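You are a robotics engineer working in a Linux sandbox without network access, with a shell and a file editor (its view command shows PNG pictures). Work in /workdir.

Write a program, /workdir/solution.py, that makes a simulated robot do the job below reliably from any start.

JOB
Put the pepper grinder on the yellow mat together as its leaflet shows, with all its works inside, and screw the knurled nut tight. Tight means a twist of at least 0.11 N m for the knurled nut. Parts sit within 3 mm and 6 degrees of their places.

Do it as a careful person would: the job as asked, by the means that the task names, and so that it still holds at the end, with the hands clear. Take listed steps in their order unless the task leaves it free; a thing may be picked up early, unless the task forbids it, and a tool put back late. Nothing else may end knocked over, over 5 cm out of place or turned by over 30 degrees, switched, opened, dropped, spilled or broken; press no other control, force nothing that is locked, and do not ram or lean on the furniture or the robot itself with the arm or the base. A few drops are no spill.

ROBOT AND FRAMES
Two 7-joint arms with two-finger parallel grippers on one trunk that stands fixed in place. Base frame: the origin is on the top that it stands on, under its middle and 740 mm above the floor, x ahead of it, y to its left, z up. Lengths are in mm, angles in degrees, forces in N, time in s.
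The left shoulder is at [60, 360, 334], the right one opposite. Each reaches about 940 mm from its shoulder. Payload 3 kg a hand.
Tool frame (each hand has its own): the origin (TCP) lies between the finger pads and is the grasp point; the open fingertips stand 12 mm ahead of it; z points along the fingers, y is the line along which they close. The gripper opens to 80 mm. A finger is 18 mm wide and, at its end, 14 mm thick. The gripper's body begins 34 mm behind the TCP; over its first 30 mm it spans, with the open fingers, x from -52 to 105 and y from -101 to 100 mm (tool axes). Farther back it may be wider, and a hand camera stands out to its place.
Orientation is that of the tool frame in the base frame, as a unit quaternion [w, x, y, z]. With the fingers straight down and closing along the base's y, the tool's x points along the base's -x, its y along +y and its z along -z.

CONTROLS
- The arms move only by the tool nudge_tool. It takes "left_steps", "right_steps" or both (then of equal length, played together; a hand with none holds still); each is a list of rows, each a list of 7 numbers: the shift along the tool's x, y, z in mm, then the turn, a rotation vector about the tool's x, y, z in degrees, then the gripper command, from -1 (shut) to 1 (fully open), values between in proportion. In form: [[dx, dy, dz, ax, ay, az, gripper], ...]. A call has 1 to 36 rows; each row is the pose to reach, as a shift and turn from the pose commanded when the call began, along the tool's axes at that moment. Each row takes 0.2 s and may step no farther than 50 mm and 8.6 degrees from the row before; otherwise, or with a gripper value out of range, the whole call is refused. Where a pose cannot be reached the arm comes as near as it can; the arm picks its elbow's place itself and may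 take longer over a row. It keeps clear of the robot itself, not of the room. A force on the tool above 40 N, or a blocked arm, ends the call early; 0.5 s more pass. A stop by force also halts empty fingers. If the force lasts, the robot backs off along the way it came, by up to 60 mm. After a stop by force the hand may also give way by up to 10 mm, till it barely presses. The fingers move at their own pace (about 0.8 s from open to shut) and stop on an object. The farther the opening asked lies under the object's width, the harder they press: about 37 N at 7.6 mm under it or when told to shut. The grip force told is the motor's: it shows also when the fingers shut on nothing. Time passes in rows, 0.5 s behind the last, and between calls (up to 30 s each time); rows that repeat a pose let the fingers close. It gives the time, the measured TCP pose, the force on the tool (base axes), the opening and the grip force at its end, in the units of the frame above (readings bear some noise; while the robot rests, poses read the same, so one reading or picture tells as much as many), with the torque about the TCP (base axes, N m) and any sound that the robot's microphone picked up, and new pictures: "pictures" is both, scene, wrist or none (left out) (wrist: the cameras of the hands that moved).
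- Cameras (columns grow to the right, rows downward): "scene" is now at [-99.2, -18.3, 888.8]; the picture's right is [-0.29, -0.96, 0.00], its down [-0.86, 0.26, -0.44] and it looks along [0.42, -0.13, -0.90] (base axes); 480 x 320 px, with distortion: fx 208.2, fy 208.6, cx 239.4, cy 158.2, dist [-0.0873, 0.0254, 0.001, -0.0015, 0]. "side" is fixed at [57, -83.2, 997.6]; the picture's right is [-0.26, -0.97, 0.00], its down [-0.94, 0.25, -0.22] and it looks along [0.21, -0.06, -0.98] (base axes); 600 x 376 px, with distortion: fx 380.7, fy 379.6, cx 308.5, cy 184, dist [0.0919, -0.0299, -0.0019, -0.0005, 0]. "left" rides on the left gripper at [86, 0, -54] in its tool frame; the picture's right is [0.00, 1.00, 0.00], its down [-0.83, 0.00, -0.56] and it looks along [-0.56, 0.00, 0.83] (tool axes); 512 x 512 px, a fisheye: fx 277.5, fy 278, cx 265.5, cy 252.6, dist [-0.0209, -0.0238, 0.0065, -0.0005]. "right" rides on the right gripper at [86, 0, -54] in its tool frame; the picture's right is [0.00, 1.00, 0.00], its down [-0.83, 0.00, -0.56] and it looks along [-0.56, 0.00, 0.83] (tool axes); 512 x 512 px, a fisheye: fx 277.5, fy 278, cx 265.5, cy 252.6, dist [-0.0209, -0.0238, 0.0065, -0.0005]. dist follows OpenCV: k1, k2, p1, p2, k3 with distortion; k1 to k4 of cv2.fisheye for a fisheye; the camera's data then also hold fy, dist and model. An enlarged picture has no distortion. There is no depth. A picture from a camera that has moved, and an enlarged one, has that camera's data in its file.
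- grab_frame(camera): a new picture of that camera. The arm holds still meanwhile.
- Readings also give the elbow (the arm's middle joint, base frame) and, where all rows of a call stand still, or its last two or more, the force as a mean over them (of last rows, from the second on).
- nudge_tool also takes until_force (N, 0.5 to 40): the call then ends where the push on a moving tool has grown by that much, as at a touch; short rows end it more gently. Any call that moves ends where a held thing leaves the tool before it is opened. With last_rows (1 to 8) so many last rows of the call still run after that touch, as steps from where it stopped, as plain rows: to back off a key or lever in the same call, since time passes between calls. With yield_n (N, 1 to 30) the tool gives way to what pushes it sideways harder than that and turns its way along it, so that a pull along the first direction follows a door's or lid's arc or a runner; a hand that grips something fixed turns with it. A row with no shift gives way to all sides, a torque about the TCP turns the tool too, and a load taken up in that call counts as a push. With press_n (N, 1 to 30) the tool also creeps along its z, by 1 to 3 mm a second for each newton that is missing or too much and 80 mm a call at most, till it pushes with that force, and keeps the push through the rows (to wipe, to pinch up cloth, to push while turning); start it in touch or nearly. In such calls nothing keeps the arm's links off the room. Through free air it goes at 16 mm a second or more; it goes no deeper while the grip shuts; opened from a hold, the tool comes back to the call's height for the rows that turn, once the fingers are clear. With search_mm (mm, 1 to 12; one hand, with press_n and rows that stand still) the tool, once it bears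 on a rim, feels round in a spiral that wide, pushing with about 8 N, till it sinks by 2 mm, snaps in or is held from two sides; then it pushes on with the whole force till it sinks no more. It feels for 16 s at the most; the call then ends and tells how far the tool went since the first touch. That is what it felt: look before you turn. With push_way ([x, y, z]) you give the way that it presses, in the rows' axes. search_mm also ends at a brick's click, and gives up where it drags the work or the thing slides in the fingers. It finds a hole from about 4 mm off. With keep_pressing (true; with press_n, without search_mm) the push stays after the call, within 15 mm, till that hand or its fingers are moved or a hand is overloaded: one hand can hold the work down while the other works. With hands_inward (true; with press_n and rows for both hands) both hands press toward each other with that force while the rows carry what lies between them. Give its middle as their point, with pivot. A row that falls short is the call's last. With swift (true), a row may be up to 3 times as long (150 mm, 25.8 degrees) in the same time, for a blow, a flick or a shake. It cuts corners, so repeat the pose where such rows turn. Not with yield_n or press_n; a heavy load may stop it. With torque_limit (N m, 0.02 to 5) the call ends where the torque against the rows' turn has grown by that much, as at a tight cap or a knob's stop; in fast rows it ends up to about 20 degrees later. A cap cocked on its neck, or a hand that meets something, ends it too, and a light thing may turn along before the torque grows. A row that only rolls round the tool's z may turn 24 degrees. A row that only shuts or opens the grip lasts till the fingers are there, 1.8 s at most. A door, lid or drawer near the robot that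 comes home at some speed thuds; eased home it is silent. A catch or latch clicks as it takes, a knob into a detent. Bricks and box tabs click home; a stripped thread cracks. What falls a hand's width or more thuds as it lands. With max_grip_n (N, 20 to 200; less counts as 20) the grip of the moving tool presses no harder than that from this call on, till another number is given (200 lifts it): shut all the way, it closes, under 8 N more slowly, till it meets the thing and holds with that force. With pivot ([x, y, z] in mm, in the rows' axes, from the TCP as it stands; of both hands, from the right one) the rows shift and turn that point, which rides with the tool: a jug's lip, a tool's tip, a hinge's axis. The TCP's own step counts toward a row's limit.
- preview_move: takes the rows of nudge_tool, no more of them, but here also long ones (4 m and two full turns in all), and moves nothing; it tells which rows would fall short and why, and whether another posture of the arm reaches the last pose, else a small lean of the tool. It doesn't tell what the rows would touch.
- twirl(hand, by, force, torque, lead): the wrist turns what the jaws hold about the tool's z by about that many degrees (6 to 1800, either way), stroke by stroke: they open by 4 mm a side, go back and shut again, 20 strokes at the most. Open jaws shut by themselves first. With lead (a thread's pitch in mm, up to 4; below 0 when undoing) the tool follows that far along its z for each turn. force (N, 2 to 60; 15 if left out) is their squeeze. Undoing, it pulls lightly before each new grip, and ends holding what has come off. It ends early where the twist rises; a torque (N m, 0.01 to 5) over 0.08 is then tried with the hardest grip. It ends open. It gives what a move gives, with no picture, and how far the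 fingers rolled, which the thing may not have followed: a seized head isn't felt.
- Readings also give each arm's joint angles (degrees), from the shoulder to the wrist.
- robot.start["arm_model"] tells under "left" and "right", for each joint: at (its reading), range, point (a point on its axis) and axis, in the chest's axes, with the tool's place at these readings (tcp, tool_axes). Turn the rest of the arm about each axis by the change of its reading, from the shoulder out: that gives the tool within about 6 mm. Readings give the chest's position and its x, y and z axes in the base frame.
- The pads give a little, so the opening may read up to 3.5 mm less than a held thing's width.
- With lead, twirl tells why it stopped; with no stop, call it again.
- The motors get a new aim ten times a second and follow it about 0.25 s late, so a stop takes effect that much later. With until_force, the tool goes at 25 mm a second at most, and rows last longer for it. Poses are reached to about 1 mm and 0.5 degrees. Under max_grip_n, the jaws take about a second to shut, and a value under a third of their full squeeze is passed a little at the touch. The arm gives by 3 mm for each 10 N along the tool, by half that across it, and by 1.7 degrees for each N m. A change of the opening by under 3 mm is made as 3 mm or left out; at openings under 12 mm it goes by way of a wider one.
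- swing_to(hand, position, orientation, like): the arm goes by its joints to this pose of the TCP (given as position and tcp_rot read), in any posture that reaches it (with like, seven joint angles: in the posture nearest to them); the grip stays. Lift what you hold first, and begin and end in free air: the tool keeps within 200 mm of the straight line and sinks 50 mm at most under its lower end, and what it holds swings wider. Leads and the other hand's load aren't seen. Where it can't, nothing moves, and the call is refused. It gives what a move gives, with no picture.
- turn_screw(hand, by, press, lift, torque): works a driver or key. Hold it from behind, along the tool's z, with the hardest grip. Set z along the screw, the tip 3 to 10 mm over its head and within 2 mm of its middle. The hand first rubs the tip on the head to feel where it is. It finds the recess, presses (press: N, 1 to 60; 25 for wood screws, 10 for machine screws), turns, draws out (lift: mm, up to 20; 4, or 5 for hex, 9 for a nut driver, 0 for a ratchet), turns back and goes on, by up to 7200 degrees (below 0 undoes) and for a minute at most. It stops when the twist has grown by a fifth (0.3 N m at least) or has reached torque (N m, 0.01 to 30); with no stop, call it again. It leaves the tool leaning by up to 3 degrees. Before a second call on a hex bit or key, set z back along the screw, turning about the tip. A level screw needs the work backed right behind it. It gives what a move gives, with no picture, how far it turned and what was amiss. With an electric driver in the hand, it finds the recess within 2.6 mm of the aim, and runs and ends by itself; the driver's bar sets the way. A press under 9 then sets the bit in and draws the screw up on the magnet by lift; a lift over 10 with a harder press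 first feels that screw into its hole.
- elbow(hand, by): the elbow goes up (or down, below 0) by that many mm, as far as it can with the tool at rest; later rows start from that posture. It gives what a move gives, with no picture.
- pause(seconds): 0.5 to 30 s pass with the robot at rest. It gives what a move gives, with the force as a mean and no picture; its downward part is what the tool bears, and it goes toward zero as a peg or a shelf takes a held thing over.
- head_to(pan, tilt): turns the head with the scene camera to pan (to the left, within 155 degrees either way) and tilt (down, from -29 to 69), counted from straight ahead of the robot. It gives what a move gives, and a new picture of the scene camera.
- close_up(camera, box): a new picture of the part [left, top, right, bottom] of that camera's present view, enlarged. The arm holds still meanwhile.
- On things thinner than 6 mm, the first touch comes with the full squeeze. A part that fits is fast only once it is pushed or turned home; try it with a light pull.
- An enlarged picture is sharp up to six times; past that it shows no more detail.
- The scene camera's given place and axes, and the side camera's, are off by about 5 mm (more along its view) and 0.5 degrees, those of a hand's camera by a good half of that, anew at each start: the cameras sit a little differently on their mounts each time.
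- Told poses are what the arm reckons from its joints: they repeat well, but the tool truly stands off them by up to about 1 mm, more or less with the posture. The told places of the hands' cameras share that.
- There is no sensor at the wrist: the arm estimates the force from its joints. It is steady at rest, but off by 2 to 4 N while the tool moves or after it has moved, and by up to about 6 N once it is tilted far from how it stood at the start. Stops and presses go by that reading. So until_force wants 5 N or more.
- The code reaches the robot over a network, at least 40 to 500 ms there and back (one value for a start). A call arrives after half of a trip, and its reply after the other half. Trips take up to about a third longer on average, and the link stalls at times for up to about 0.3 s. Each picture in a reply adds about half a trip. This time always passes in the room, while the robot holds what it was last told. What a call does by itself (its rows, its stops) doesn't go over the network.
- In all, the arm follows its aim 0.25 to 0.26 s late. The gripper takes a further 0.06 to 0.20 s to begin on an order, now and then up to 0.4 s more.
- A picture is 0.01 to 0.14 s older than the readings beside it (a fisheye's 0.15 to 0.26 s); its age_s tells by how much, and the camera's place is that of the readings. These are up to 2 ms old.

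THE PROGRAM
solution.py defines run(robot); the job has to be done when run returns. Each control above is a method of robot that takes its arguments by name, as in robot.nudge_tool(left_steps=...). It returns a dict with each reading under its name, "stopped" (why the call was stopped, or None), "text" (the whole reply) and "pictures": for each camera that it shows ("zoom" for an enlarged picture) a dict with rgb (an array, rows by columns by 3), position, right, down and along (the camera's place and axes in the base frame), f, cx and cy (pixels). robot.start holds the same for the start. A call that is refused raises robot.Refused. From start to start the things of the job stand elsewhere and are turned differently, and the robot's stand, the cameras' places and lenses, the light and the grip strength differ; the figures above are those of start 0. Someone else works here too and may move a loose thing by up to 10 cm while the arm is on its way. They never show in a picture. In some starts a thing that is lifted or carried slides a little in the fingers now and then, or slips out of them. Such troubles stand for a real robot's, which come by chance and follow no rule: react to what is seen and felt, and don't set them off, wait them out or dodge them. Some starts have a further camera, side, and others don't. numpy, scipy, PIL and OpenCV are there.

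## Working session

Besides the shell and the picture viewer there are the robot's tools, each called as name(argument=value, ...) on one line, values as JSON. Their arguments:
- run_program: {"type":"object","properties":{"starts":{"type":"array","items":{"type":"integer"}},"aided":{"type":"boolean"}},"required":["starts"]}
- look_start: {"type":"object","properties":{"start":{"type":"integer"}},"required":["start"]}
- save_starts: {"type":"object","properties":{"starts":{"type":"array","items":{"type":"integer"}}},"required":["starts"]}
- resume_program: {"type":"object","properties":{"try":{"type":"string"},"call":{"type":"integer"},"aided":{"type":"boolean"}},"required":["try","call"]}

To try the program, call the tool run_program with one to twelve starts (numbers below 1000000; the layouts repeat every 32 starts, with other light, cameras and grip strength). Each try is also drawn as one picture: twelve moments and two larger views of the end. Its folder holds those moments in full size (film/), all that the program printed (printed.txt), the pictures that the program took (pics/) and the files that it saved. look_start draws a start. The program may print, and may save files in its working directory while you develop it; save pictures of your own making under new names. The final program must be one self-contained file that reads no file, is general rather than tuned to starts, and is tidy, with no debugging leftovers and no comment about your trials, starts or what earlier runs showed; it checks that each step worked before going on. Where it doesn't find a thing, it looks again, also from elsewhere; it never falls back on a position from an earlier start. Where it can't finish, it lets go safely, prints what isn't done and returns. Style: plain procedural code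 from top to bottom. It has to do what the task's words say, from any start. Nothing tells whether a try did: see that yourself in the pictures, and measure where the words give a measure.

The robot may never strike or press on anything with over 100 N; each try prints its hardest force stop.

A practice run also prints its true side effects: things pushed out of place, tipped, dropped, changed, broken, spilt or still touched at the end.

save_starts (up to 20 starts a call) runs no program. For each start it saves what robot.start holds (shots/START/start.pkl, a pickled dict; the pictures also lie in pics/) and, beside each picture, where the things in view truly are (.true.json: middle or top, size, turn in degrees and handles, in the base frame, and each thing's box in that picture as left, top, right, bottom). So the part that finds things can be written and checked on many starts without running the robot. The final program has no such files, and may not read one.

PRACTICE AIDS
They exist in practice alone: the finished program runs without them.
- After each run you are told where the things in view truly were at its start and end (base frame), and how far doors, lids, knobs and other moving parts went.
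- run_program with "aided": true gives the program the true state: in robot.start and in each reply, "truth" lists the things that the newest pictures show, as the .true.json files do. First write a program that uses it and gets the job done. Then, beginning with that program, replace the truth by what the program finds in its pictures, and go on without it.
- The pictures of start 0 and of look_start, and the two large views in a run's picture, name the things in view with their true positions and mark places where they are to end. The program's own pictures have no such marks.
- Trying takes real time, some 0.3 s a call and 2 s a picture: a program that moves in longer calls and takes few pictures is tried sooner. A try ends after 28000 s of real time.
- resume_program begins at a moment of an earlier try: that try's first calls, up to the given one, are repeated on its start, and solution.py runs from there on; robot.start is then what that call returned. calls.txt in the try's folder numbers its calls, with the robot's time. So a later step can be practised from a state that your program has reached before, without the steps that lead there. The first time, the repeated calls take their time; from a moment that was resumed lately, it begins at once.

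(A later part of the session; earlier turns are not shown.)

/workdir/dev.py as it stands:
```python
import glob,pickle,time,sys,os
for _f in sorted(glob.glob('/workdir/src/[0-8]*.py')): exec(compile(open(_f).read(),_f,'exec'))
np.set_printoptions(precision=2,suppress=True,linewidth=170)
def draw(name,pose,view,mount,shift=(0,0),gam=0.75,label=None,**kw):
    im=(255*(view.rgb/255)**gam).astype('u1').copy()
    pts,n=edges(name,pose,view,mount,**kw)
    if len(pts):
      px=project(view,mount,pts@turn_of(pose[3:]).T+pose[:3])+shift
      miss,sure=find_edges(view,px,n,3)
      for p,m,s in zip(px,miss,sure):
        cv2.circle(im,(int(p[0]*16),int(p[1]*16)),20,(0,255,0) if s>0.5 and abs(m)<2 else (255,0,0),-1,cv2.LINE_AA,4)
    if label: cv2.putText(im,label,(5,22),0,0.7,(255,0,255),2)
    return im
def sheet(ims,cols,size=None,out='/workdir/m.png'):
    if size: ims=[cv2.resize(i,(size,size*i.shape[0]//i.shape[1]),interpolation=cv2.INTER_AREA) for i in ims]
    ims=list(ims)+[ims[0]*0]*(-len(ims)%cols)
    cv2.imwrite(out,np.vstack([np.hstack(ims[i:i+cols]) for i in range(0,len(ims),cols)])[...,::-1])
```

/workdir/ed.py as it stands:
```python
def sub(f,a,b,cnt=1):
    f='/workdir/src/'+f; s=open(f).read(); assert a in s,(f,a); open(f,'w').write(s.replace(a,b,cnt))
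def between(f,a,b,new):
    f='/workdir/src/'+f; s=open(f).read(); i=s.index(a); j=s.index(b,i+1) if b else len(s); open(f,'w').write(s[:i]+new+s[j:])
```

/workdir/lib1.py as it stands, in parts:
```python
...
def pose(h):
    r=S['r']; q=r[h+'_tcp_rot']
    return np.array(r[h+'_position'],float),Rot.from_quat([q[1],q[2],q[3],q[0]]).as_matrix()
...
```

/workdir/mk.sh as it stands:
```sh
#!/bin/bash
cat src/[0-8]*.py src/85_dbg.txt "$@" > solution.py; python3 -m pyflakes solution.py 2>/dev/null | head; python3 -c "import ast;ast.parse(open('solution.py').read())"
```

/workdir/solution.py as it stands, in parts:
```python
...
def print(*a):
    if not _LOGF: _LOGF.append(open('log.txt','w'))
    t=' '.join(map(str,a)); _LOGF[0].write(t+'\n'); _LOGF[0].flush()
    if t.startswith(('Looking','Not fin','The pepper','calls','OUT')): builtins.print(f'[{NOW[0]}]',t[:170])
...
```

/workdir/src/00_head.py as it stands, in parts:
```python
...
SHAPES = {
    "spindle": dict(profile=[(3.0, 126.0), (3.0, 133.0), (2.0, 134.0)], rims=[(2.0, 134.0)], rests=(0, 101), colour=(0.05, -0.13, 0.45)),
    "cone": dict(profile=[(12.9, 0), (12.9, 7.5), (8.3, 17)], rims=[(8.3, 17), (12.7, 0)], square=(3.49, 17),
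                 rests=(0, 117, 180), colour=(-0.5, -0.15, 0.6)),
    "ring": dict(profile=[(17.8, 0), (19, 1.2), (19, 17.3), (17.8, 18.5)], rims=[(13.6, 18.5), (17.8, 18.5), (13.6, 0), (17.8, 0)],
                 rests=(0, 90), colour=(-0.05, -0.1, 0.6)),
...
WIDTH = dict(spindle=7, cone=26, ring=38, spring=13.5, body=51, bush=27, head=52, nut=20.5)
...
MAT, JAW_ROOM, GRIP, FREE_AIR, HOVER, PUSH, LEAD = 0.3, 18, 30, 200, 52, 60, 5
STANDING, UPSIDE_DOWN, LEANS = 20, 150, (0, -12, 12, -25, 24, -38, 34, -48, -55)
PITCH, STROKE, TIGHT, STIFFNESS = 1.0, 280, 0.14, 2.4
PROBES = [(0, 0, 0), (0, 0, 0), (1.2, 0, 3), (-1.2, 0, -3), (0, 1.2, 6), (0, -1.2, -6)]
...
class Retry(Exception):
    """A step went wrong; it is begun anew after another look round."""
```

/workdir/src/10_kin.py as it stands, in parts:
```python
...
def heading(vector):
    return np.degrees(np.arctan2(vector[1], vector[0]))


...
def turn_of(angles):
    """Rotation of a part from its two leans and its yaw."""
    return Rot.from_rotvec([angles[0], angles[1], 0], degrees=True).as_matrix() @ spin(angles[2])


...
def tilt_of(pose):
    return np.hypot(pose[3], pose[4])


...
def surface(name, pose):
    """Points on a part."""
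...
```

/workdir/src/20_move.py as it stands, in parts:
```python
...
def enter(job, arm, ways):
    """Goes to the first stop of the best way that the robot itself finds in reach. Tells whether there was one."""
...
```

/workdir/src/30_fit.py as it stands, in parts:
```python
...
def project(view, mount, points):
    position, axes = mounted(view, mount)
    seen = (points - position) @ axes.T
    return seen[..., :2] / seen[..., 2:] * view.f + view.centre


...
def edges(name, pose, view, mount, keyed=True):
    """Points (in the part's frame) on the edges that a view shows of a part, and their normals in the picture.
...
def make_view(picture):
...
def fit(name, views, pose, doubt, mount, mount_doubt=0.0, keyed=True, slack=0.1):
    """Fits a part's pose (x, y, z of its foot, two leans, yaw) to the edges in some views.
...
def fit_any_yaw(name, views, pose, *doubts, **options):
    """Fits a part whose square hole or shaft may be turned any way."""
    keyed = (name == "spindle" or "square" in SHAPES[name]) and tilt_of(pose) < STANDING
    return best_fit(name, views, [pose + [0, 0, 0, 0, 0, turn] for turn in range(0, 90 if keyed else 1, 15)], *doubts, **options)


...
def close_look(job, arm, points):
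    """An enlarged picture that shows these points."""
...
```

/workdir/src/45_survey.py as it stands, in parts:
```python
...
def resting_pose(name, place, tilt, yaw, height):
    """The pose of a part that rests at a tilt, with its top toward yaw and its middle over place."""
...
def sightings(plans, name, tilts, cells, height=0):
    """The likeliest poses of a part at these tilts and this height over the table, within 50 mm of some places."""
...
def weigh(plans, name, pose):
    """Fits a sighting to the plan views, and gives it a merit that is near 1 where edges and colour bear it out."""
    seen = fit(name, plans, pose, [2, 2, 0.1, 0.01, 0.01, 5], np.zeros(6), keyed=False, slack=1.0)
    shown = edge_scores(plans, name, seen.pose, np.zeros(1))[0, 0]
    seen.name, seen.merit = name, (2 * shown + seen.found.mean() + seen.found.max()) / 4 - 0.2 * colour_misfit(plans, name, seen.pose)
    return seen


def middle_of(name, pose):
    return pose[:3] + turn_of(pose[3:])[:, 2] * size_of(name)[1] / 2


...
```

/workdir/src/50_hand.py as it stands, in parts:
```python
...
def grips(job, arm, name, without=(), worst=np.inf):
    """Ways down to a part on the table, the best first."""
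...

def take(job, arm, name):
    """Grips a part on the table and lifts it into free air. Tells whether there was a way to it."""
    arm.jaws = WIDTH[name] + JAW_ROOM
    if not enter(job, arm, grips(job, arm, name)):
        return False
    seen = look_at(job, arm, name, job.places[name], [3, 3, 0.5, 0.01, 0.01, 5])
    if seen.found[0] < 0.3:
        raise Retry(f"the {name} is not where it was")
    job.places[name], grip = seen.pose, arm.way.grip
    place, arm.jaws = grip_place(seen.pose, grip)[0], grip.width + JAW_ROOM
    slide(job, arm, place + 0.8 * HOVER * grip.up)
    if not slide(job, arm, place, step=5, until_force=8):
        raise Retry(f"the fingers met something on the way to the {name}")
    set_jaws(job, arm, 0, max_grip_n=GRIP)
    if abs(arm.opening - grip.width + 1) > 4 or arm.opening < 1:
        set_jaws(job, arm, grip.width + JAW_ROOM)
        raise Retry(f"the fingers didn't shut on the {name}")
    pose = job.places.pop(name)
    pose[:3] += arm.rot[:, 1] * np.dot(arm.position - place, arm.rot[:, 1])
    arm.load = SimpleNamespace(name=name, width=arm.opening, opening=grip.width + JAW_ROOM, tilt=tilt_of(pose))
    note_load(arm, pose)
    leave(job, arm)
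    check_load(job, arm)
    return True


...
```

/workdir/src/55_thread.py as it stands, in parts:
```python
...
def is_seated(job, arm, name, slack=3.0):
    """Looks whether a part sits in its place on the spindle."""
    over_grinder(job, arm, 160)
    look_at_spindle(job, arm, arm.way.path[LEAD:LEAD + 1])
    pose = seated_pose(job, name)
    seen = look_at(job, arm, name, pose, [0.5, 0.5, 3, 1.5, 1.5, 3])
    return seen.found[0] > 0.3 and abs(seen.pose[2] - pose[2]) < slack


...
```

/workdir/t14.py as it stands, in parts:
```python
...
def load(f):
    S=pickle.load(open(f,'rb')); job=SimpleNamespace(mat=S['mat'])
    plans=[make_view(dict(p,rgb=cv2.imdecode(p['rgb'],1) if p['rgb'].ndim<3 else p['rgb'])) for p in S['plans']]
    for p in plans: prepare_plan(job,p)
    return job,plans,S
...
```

```bash
cd /workdir && python3 - <<'E'
from ed import *
between('50_hand.py','def take(job','    job.places[name], grip = seen.pose','''def turned_over(name, pose):
    """The pose of a part that rests in the same place with its ends exchanged."""
    tilt = tilt_of(pose) if STANDING < tilt_of(pose) < UPSIDE_DOWN else 180 - round(tilt_of(pose))
    return resting_pose(name, middle_of(name, pose), tilt, heading(turn_of(pose[3:])[:, 2]) + 180, 0)


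def take(job, arm, name, may_be_over=True):
    """Grips a part on the table and lifts it into free air. Tells whether there was a way to it."""
    arm.jaws, pose = WIDTH[name] + JAW_ROOM, job.places[name]
    if not enter(job, arm, grips(job, arm, name)):
        return False
    views, doubts = [close_look(job, arm, surface(name, pose))], ([3, 3, 0.5, 0.01, 0.01, 5], arm.mount, arm.mount_doubt)
    seen = fit_any_yaw(name, views, pose, *doubts)
    if may_be_over and 180 in SHAPES[name]["rests"]:
        over = fit_any_yaw(name, views, turned_over(name, pose), *doubts)
        if over.found[0] > seen.found[0] + 0.2:
            job.places[name] = over.pose
            return take(job, arm, name, False)
    if seen.found[0] < IN_SIGHT:
        raise Retry(f"the {name} is not where it was")
''')
sub('55_thread.py','return seen.found[0] > 0.3 and abs','return seen.found[0] > IN_SIGHT and abs')
sub('00_head.py','PITCH, STROKE, TIGHT','IN_SIGHT = 0.22\nPITCH, STROKE, TIGHT')
E
cat t14.py | head -40; ls t1*.py; cat sv.py | head -30
```

```text
from dev import *
import json
def leaflet(s):
    for f in glob.glob(f'shots/{s%32}/pics/*.true.json'):
        j=json.load(open(f)); j=j if isinstance(j,list) else j.get('things',j)
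        for t in j:
            if t['name']=='leaflet' and t['centre'][1]<-100: return t['centre'],t['yaw']
def load(f):
    S=pickle.load(open(f,'rb')); job=SimpleNamespace(mat=S['mat'])
    plans=[make_view(dict(p,rgb=cv2.imdecode(p['rgb'],1) if p['rgb'].ndim<3 else p['rgb'])) for p in S['plans']]
    for p in plans: prepare_plan(job,p)
    return job,plans,S
if __name__=='__main__':
  ims=[]
  for f in sorted(glob.glob('runs/0[23]*/survey1.pkl')):
    s=int(f.split('start')[1].split('/')[0])
    try: job,plans,S=load(f)
    except Exception as e: continue
    c,yaw=leaflet(s); ym=job.mat[:,1].mean(); sl=-np.tan(np.radians(yaw+90))
    xt=c[0]-96.5/np.cos(np.radians(yaw+90))+sl*(ym-c[1]-(-96.5*np.sin(np.radians(yaw+90)))*0)
    xs,slopes,ys=job.mat[:,0].max()+np.arange(8,80.),np.arange(-0.1,0.101,0.005),np.arange(-160,161,4.)
    pts=np.stack(np.broadcast_arrays(xs[:,None,None]+slopes[:,None]*ys,ym+ys,0.),-1)
    sc=0
    for p in plans:
        px=(project(p,np.zeros(6),pts)/2).astype(int); sc=sc+p.edges[4][np.clip(px[...,1],0,599),px[...,0]].mean(2)/2
    prof=sc.max(1); k=np.flatnonzero(prof>0.6*prof.max())[0]; k+=prof[k:k+4].argmax()
    print(f[5:-12],'true %.0f %.3f'%(xt,sl),'mat',job.mat[:,0].max(),'found %.0f %.3f'%(xs[k],slopes[sc[k].argmax()]),'sc %.2f max %.2f'%(prof[k],prof.max()),'before %.2f'%prof[:max(1,k-8)].max())
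t1.py
t10.py
t11.py
t12.py
t13.py
t14.py
t15.py
t16.py
t17.py
t18.py
t19.py
from dev import *
def load_surveys(pat='runs/031_*'):
    out=[]
    for run in sorted(glob.glob(pat)):
        if not os.path.exists(run+'/survey.pkl'): continue
        S=pickle.load(open(run+'/survey.pkl','rb'))
        for k in range(0,len(S)-1,2): out.append((run[5:]+f'/{k//2}',S[k:k+2]))
    return out
def plans_of(S):
    y=round(S[0]['mat'][:,1].mean()); area=np.array([[20,y-400],[620,y+400]])
    P=[plan_view(SimpleNamespace(mount=s['mount']),s['fish'],[make_view(t) for t in s['tiles']],area) for s in S]
    align_plans(P)
    for p in P: prepare_plan(p)
    return P,y
```

```bash
cd /workdir && cat > t21.py <<'E'
from t14 import *
for f in sorted(glob.glob('runs/044*/survey1.pkl')+glob.glob('runs/037_start13/survey*.pkl')+glob.glob('runs/039*/survey1.pkl')+glob.glob('runs/041*/survey1.pkl')):
    job,plans,S=load(f); T=S['truth'].get('nut')
    if T is None or T[2]>20: continue
    job.leaflet=[np.inf]; out=[]
    for tilt in (0,90,180):
        r=max((weigh(plans,'nut',p) for p in sightings(plans,'nut',[tilt],[T[:2]])[:2]),key=lambda s:s.merit)
        out.append(round(r.merit+np.mean([len(edges('nut', r.pose, plan, np.zeros(6), False)[0]) for plan in plans])/700,2))
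    print(f,T[4],out)
E
python3 t21.py; ./mk.sh src/94_head.txt /tmp/p.txt
```

```text
runs/037_start13/survey1.pkl 0.0 [np.float64(1.13), np.float64(0.94), np.float64(1.0)]
runs/037_start13/survey10.pkl 180.0 [np.float64(1.07), np.float64(0.86), np.float64(1.11)]
runs/037_start13/survey11.pkl 180.0 [np.float64(1.0), np.float64(0.93), np.float64(1.11)]
runs/037_start13/survey12.pkl 180.0 [np.float64(1.11), np.float64(0.98), np.float64(1.17)]
runs/037_start13/survey13.pkl 180.0 [np.float64(1.02), np.float64(0.92), np.float64(1.1)]
runs/037_start13/survey2.pkl 0.0 [np.float64(1.03), np.float64(0.85), np.float64(0.91)]
runs/037_start13/survey3.pkl 0.0 [np.float64(1.05), np.float64(0.95), np.float64(0.93)]
runs/037_start13/survey4.pkl 0.0 [np.float64(1.09), np.float64(0.92), np.float64(0.99)]
runs/037_start13/survey5.pkl 180.0 [np.float64(1.02), np.float64(0.96), np.float64(1.12)]
runs/037_start13/survey6.pkl 180.0 [np.float64(1.1), np.float64(0.96), np.float64(1.18)]
runs/037_start13/survey7.pkl 180.0 [np.float64(1.02), np.float64(0.91), np.float64(1.11)]
runs/037_start13/survey8.pkl 143.0 [np.float64(1.02), np.float64(0.9), np.float64(1.11)]
runs/037_start13/survey9.pkl 180.0 [np.float64(1.12), np.float64(0.98), np.float64(1.19)]
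runs/039_start0/survey1.pkl 0.0 [np.float64(1.07), np.float64(0.85), np.float64(0.81)]
runs/039_start13/survey1.pkl 0.0 [np.float64(1.13), np.float64(0.91), np.float64(0.98)]
runs/039_start2/survey1.pkl 0.0 [np.float64(1.12), np.float64(0.95), np.float64(0.91)]
runs/039_start8/survey1.pkl 0.0 [np.float64(1.12), np.float64(0.92), np.float64(0.93)]
runs/041_start14/survey1.pkl 0.0 [np.float64(1.12), np.float64(1.01), np.float64(0.91)]
runs/041_start7/survey1.pkl 0.0 [np.float64(1.14), np.float64(0.96), np.float64(0.99)]
runs/041_start9/survey1.pkl 0.0 [np.float64(1.1), np.float64(1.01), np.float64(0.95)]
runs/044_start13/survey1.pkl 180.0 [np.float64(1.06), np.float64(0.97), np.float64(1.11)]
```

resume_program(try="037_start13", call=368, aided=true)

```text
start 13: the program ran to its end; ended at 1240 s after 474 calls; force stops 0; side effects: none; picture: runs/045_start13/film.png
truly, at the start (base frame, mm): grinder spindle middle [414.0, -248.0, 67.0], turned -14.0 degrees; grinding cone middle [133.0, -478.0, 9.0], turned 8.0 degrees; grinding ring middle [403.0, -393.0, 9.0], turned 141.0 degrees; grinder spring middle [428.0, -319.0, 10.0], turned 21.0 degrees; grinder body middle [429.0, -505.0, 43.0], turned 0.0 degrees; guide bush middle [297.0, -545.0, 6.0], turned -24.0 degrees; grinder head middle [276.0, -385.0, 18.0], turned -108.0 degrees; knurled nut middle [359.0, -482.0, 9.0], turned -125.0 degrees; leaflet middle [634.0, 95.0, 133.0], turned -90.0 degrees; goat cheese box middle [425.0, -20.0, 14.0], turned -80.0 degrees; cheese slate middle [425.0, -105.0, 7.0], turned -90.0 degrees; leaflet middle [632.0, -350.0, 133.0], turned -91.0 degrees; cheese safe frame middle [328.0, 95.0, 57.0], turned -90.0 degrees; cheese safe roof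 middle [290.0, -68.0, 16.0], turned -90.0 degrees; gauze panel middle [388.0, 250.0, 48.0], turned -90.0 degrees
truly, at the end (base frame, mm): grinder spindle middle [414.0, -249.0, 67.0], turned -176.0 degrees; grinder body middle [413.0, -249.0, 49.0], turned -36.0 degrees; grinder head middle [413.0, -250.0, 110.0], turned 92.0 degrees; knurled nut middle [414.0, -249.0, 136.0], turned -5.0 degrees; cheese slate middle [425.0, -105.0, 7.0], turned -90.0 degrees; cheese safe roof middle [290.0, -68.0, 16.0], turned -90.0 degrees; goat cheese box middle [425.0, -20.0, 14.0], turned -80.0 degrees; leaflet middle [632.0, -350.0, 133.0], turned -91.0 degrees; gauze panel middle [346.0, 250.0, 48.0], turned -90.0 degrees; gauze panel middle [388.0, 250.0, 48.0], turned -90.0 degrees; gauze panel middle [304.0, 250.0, 48.0], turned -90.0 degrees; gauze panel middle [262.0, 250.0, 48.0], turned -90.0 degrees; cheese safe frame middle [328.0, 95.0, 57.0], turned -90.0 degrees; thumb nut middle [219.0, 60.0, 8.0], turned -90.0 degrees; panel holder middle [325.0, 250.0, 9.0], turned -90.0 degrees; leaflet middle [634.0, 95.0, 133.0], turned -90.0 degrees
[0] OUT 539.2
[41] Looking round again: the nut slipped out of the fingers.
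[95] Looking round again: the nut is not on the spindle.
[140] Looking round again: the toppled nut has been turned.
[193] Looking round again: the nut is not on the spindle.
[230] Looking round again: the nut slipped out of the fingers.
[273] Looking round again: the toppled nut has been turned.
[471] The pepper grinder is put together and its nut is tight.
[474] calls 474 cpu 54.45841102
```

```bash
cd /workdir; grep -v "REFUSED\|DBG found\|DBG grinder" runs/045_start13/log.txt | cut -c1-230 | sed 's/np.float64//g' | grep -v "survey [0-9]" | head -120
```

```text
OUT 539.2
  [31] enter #0 of 148 lean 28  cost 2.5 gap 25 [ 435.04 -496.91   16.82] [ -48.   13.   23.  151.   59.   27. -141.]
  [32] fit 0 take nut [ 434.66 -497.15   16.86  120.39  133.82  -84.02] d [  -0.38   -0.24   -0.64  218.62  -17.02 -150.22] found [0.77] T [ 434. -497.    9.   69.  180.]
  [32] fit 1 take nut [ 435.56 -495.67    0.33   -0.      0.   -147.3 ] d [ 0.51  1.24  0.03 -0.    0.   -0.37] found [0.44] T [ 434. -497.    9.   69.  180.]
  [38] fit 2 check_load nut [ 435.28 -496.46  217.22 -179.01   16.52  169.51] d [   0.73    0.72    0.36 -299.54 -117.16  253.65] found [0.61] T [ 435. -497.  209.   69.  180.]
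  [41] >> nudge_tool ['heard: thud', 'stopped in row 1 (right hand): the held thing left the tool; the commanded pose is now the measured one']
Looking round again: the nut slipped out of the fingers.
  [69] enter #0 of 177 lean -0  cost 0.9 gap 25 [ 419.18 -506.05   15.29] [-61.  13.  33. 156. -27.  15. -93.]
  [70] fit 3 take nut [ 421.02 -503.61    0.44    0.      0.      0.  ] d [ 1.84  2.44  0.15  0.    0.   -0.01] found [0.33] T [ 421. -504.   11.  168.   90.]
  [70] fit 4 take nut [ 421.85 -505.11   17.61  -41.96 -175.04 -152.04] d [   2.66    0.94    0.11 -221.96 -175.04 -206.64] found [0.25] T [ 421. -504.   11.  168.   90.]
  [76] fit 5 check_load nut [ 419.06 -504.99  200.81    0.33   -0.15   -0.13] d [ 0.06  0.43  0.47  0.33 -0.15 -0.14] found [0.3] T [ 419. -505.  210.  169.   90.]
  [79] enter #0 of 4 lean -0  cost 2.0 gap 25 [ 414.37 -248.98  142.59] [  27.  -16.    1.  166.   -0.   30. -122.]
  [83] fit 6 look_at_spindle spindle [ 414.38 -249.2     0.1     0.01    0.01   -0.13] d [ 0.19 -0.36 -0.2   0.01  0.01 -0.13] found [0.49 0.5 ] T [ 414. -249.   67.  -13.    0.]
  [84] fit 7 check_load nut [ 348.01 -232.09  149.99   -0.18    0.62   59.84] d [ 0.09 -0.43  0.58 -0.18  0.62 -0.03] found [0.27] T [ 348. -231.  159. -132.   90.]
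  [87] >> nudge_tool ["stopped in row 3 (right hand): the force on the tool changed by as much as was asked; the commanded pose now lies on the row's line, as far along as the tool got"]
DBG nut depth -1.489004358505781 [-2.5 -0.4 -0.8]
  [94] fit 8 look_at_nut nut [ 415.53 -251.61  134.88    0.     -0.      0.01] d [ 0.96 -1.99 -1.01  0.   -0.    0.01] found [0.17] T [ 415. -250.  145.   -6.   90.]
  [95] fit 9 look_at_nut nut [ 415.94 -252.77  135.57    0.     -0.      0.  ] d [ 1.37 -3.16 -0.33  0.   -0.    0.  ] found [0.26] T [ 415. -250.  145.   -6.   90.]
Looking round again: the nut is not on the spindle.
  [97] !! truth moved nut [ 415. -250.  145.   -6.   90.] -> [ 345. -466.   10.   80.  139.]
  [97] >> nudge_tool ['heard: thud']
  [98] !! truth moved nut [ 345. -466.   10.   80.  139.] -> [ 338. -463.    9.  111.  180.]
  [124] enter #0 of 156 lean -48  cost 1.5 gap 22 [ 339.06 -463.32   16.72] [-17.  20.  -3. 140.   1.  68.  -1.]
  [125] fit 10 take nut [ 337.96 -462.94   17.44  -79.97  161.26   52.54] d [ -1.1    0.38  -0.06  88.5  224.64 191.35] found [0.76] T [ 338. -463.    9.  111.  180.]
  [125] fit 11 take nut [ 337.99 -462.92    0.14   -0.     -0.    -69.27] d [-1.07  0.39 -0.16 -0.   -0.    0.11] found [0.63] T [ 338. -463.    9.  111.  180.]
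  [131] fit 12 check_load nut [ 338.49 -463.27  216.54  -13.19  177.63    8.48] d [  0.34   0.01  -0.3   66.63  16.29 -43.95] found [0.7] T [ 339. -463.  208.  110.  180.]
  [134] enter #0 of 150 lean 33  cost 20.1 gap 13 [ 412.76 -549.39   16.47] [ -54.   17.   16.  143.   37.   43. -150.]
  [135] fit 13 check_load nut [ 413.19 -549.22   68.21  -96.23   16.26   59.98] d [ 0.31  0.41 -0.04 -0.21  0.67 -0.89] found [0.76] T [ 415. -541.   67.  177.   99.]
Looking round again: the toppled nut has been turned.
  [167] enter #0 of 181 lean -0  cost 0.7 gap 25 [ 419.41 -546.97   15.29] [-64.  14.  31. 153. -27.  16. -98.]
  [168] fit 14 take nut [ 420.87 -543.09    0.41    0.     -0.      0.17] d [ 1.47  3.89  0.12 -0.    0.    0.08] found [0.34] T [ 421. -544.   11.  170.   90.]
  [168] fit 15 take nut [ 419.98 -543.94   17.54   82.71  159.87  -93.03] d [   0.57    3.03    0.04  -97.29  159.87 -234.65] found [0.23] T [ 421. -544.   11.  170.   90.]
  [174] fit 16 check_load nut [ 419.65 -546.02  200.11    0.62   -0.12    0.04] d [ 0.05 -0.13  0.1   0.62 -0.12 -0.13] found [0.27] T [ 420. -547.  210.  170.   90.]
  [177] enter #0 of 4 lean -1  cost 2.0 gap 25 [ 414.24 -249.51  142.99] [  27.  -16.    1.  166.   -1.   30. -122.]
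  [181] fit 17 look_at_spindle spindle [ 414.59 -248.97    0.25    0.      0.02   76.26] d [ 0.44  0.46 -0.05  0.    0.02 76.39] found [0.51 0.55] T [ 414. -249.   67.  -13.    0.]
  [182] fit 18 check_load nut [ 348.71 -232.96  149.19    0.31    0.61   60.12] d [ 0.3  -0.64  0.18  0.31  0.61  0.08] found [0.35] T [ 349. -233.  159. -130.   91.]
  [185] >> nudge_tool ["stopped in row 3 (right hand): the force on the tool changed by as much as was asked; the commanded pose now lies on the row's line, as far along as the tool got"]
DBG nut depth -0.9544087569276201 [0.1 0.1 0.1]
  [189] >> nudge_tool ['heard: thud']
  [190] !! truth moved nut [ 389. -194.   11.   24.  130.] -> [ 384. -187.    9.   18.  180.]
  [192] fit 19 look_at_nut nut [ 416.07 -249.75  133.59    0.      0.      0.  ] d [ 1.77 -0.03 -1.41  0.    0.    0.  ] found [0.07] T [ 384. -187.    9.   18.  180.]
  [193] fit 20 look_at_nut nut [ 409.48 -259.78  136.14    0.     -0.     -0.  ] d [ -4.83 -10.05   1.14   0.    -0.    -0.  ] found [0.26] T [ 384. -187.    9.   18.  180.]
Looking round again: the nut is not on the spindle.
  [222] enter #0 of 5 lean -38  cost 8.6 gap 7 [ 383.64 -187.89   17.  ] [ 36.  19.  -1. 137. -17.  60. -12.]
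  [223] fit 21 take nut [ 383.52 -188.33   17.36 -179.65   11.3   172.34] d [ -0.12  -0.44  -0.14 -23.32 100.54 292.89] found [0.78] T [ 384. -187.    9.   18.  180.]
  [223] fit 22 take nut [ 383.49 -188.38    0.08    0.     -0.    -60.03] d [-0.15 -0.49 -0.22  0.   -0.    0.25] found [0.63] T [ 384. -187.    9.   18.  180.]
  [229] fit 23 check_load nut [ 383.78 -188.    216.96 -173.3    45.16  150.36] d [  0.51  -0.24  -0.99   6.34  33.85 -21.98] found [0.8] T [ 384. -187.  209.   19.  180.]
  [230] >> swing_to ['heard: thud', 'stopped (right hand): the held thing left the tool; the commanded pose is now the measured one']
Looking round again: the nut slipped out of the fingers.
  [257] enter #0 of 7 lean 28  cost 7.2 gap 10 [ 516.09 -572.99   16.82] [  -9.   23.  -10.  134.  107.   12. -122.]
  [258] fit 24 take nut [ 515.69 -573.76   16.82  -16.61 -179.23  -10.49] d [  -0.4    -0.78   -0.67  -99.04 -339.25   43.88] found [0.85] T [ 515. -574.    9.  -92.  180.]
  [258] fit 25 take nut [ 517.34 -573.8     0.31   -0.      0.    152.48] d [ 1.26 -0.81  0.01 -0.    0.   -0.26] found [0.37] T [ 515. -574.    9.  -92.  180.]
  [264] fit 26 check_load nut [ 516.13 -572.97  216.81   20.82  177.69  -13.37] d [  0.74   0.03  -0.21  37.17 356.95  -3.05] found [0.63] T [ 515. -573.  209.  -96.  179.]
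  [267] enter #0 of 139 lean -57  cost 26.2 gap 4 [ 415.52 -532.44   20.06] [  5.  19. -11. 147. -76.  56. -18.]
  [268] fit 27 check_load nut [ 415.51 -534.03   71.97   95.19  -16.41   80.32] d [ 0.06 -1.09  0.22  0.53  0.07  0.18] found [0.59] T [ 414. -541.   72.  -10.   96.]
Looking round again: the toppled nut has been turned.
  [300] enter #0 of 185 lean -0  cost 0.9 gap 25 [ 412.83 -523.48   15.3 ] [-65.  13.  33. 156. -30.  15. -93.]
  [301] fit 28 take nut [ 411.94 -524.54   -0.02    0.     -0.     -0.15] d [-0.89 -1.05 -0.31  0.    0.   -0.05] found [0.67] T [ 412. -524.    9.   58.    0.]
  [301] fit 29 take nut [ 412.55 -525.82   17.38  124.47 -130.03   77.  ] d [  -0.27   -2.34   -0.12  -55.53 -130.03  -92.8 ] found [0.31] T [ 412. -524.    9.   58.    0.]
  [307] fit 30 check_load nut [ 413.15 -521.74  199.8     1.15   -0.07   -0.04] d [ 0.15  1.39 -0.99  1.15 -0.07  0.11] found [0.69] T [ 413. -522.  209.   58.    1.]
  [310] enter #0 of 4 lean -1  cost 1.9 gap 25 [ 415.62 -249.95  144.33] [  27.  -16.    0.  166.   -2.   30. -121.]
  [314] fit 31 look_at_spindle spindle [ 414.59 -248.87   -0.47    0.01    0.02   76.68] d [ 0.06  0.31 -0.77  0.01  0.02  0.42] found [0.56 0.51] T [ 414. -249.   67.  -13.    0.]
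  [315] fit 32 check_load nut [ 348.02 -231.73  149.09    0.25    0.25   60.02] d [-0.59  0.29 -0.67  0.25  0.25  0.06] found [0.75] T [ 349. -232.  159.  116.    1.]
  [318] >> nudge_tool ["stopped in row 6 (right hand): the force on the tool changed by as much as was asked; the commanded pose now lies on the row's line, as far along as the tool got"]
DBG nut depth 1.5489718360355198 [-0.5 -0.2 -0.6]
  [325] fit 33 look_at_nut nut [ 414.08 -248.92  131.96   -0.      0.     -0.04] d [-0.47 -0.03  0.37 -0.    0.   -0.04] found [0.6] T [ 415. -248.  142. -118.    0.]
  [334] fit 34 look_at_nut nut [ 414.34 -249.39  131.11    0.      0.      0.03] d [ 0.26 -0.47 -0.85  0.    0.    0.03] found [0.62] T [ 415. -249.  141.  -37.    0.]
  [343] fit 35 look_at_nut nut [ 414.41 -249.29  130.45   -0.      0.      0.  ] d [ 0.07  0.1  -0.66 -0.    0.    0.  ] found [0.58] T [ 415. -249.  140.   42.    0.]
  [352] fit 36 look_at_nut nut [ 414.23 -248.6   129.55   -0.      0.      0.03] d [-0.18  0.69 -0.9  -0.    0.    0.03] found [0.63] T [ 415. -248.  139.  123.    0.]
  [361] fit 37 look_at_nut nut [ 414.25 -248.61  129.07    0.      0.      0.  ] d [ 0.02 -0.02 -0.49  0.    0.    0.  ] found [0.61] T [ 415. -248.  139. -157.    0.]
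  [370] fit 38 look_at_nut nut [ 414.54 -248.65  128.24   -0.      0.     -0.02] d [ 0.29 -0.04 -0.83 -0.    0.   -0.02] found [0.58] T [ 415. -248.  138.  -78.    0.]
  [379] fit 39 look_at_nut nut [ 414.46 -248.98  127.45    0.      0.     -0.  ] d [-0.09 -0.33 -0.79  0.    0.   -0.  ] found [0.56] T [ 415. -248.  137.    3.    0.]
  [388] fit 40 look_at_nut nut [ 414.19 -248.6   126.45   -0.      0.      0.01] d [-0.26  0.37 -1.   -0.    0.    0.01] found [0.52] T [ 414. -248.  136.   83.    0.]
DBG twist 0.015 14 tq,lag,F,z [  0.05  -0.06  -1.19 144.68] [0.04 0.08 0.6  0.19] 144.6 spindle [ 414. -248.   67. -117.    0.]
  [405] fit 41 look_at_nut nut [ 413.84 -248.7   127.23   -0.      0.     -0.  ] d [-0.35 -0.09  0.78 -0.    0.   -0.  ] found [0.59] T [ 414. -248.  136.   83.    0.]
DBG twist 0.139 14 tq,lag,F,z [  0.12   0.18  15.73 142.9 ] [0.06 0.07 1.03 0.13] 142.7 spindle [ 416. -248.   67.  -11.    0.]
  [427] fit 42 look_at_nut nut [ 413.54 -248.54  126.93   -0.      0.      0.  ] d [-0.3   0.15 -0.31 -0.    0.    0.  ] found [0.55] T [ 414. -248.  136.  173.    0.]
DBG twist 0.172 14 tq,lag,F,z [  0.15   0.22  18.35 142.96] [0.07 0.07 0.43 0.06] 142.9 spindle [ 415. -248.   67.   88.    0.]
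  [449] fit 43 look_at_nut nut [ 413.54 -249.2   126.91   -0.      0.      0.03] d [ 0.   -0.66 -0.02 -0.    0.    0.03] found [0.52] T [ 414. -249.  136.  -96.    0.]
DBG twist 0.175 14 tq,lag,F,z [  0.15   0.23  18.27 142.83] [0.07 0.07 0.8  0.09] 142.8 spindle [ 416. -248.   67. -176.    0.]
  [471] fit 44 look_at_nut nut [ 412.85 -250.63  126.67    0.      0.     -0.  ] d [-0.69 -1.43 -0.24  0.    0.   -0.  ] found [0.46] T [ 414. -249.  136.   -5.    0.]
The pepper grinder is put together and its nut is tight.
calls 474 cpu 54.45841102
```

```bash
cd /workdir && cat > t22.py <<'E'
from dev import *
L=pickle.load(open('runs/045_start13/log.pkl','rb')); ims=[]
for i in (3,14,28,10):
    l=L[i]; v=[make_view(p) for p in l['pics']]; n='nut'; t0=time.time()
    a=fit_any_yaw(n,v,l['guess'],l['doubt'],l['mount0'],l['md'])
    rivals=[resting_pose(n,middle_of(n,l['guess']),90,yaw,0) for yaw in range(0,360,30)]
    fits=[fit(n,v,p,[3,3,0.5,0.01,0.01,10],l['mount0'],l['md']) for p in rivals]
    print(i,a.found,[round(f.found[0],2) for f in fits],time.time()-t0)
    b=max(fits,key=lambda f:f.found[0])
    ims+=[draw(n,r.pose,v[0],r.mount,r.shifts[0]) for r in (a,b)]
from t14 import load
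for k in (2,4):
    job,plans,S=load(f'runs/045_start13/survey{k}.pkl'); T=S['truth']['nut']
    for p in plans:
        c=project(p,np.zeros(6),np.array([*T[:2],10.])).astype(int); ims.append(cv2.resize(p.rgb[c[1]-50:c[1]+50,c[0]-50:c[0]+50].astype('u1'),(512,512),interpolation=cv2.INTER_CUBIC))
sheet(ims,4,400)
E
python3 t22.py | sed 's/np.float64//g'
```

```text
3 [0.33] [(0.32), (0.17), (0.27), (0.75), (0.2), (0.28), (0.32), (0.22), (0.29), (0.36), (0.23), (0.29)] 0.9303271770477295
14 [0.34] [(0.33), (0.2), (0.25), (0.76), (0.16), (0.25), (0.32), (0.21), (0.33), (0.32), (0.23), (0.25)] 0.8416664600372314
28 [0.67] [(0.42), (0.24), (0.26), (0.29), (0.31), (0.23), (0.34), (0.29), (0.3), (0.28), (0.28), (0.27)] 0.8400850296020508
10 [0.76] [(0.45), (0.34), (0.36), (0.33), (0.32), (0.43), (0.43), (0.4), (0.33), (0.4), (0.33), (0.5)] 0.4478182792663574
```

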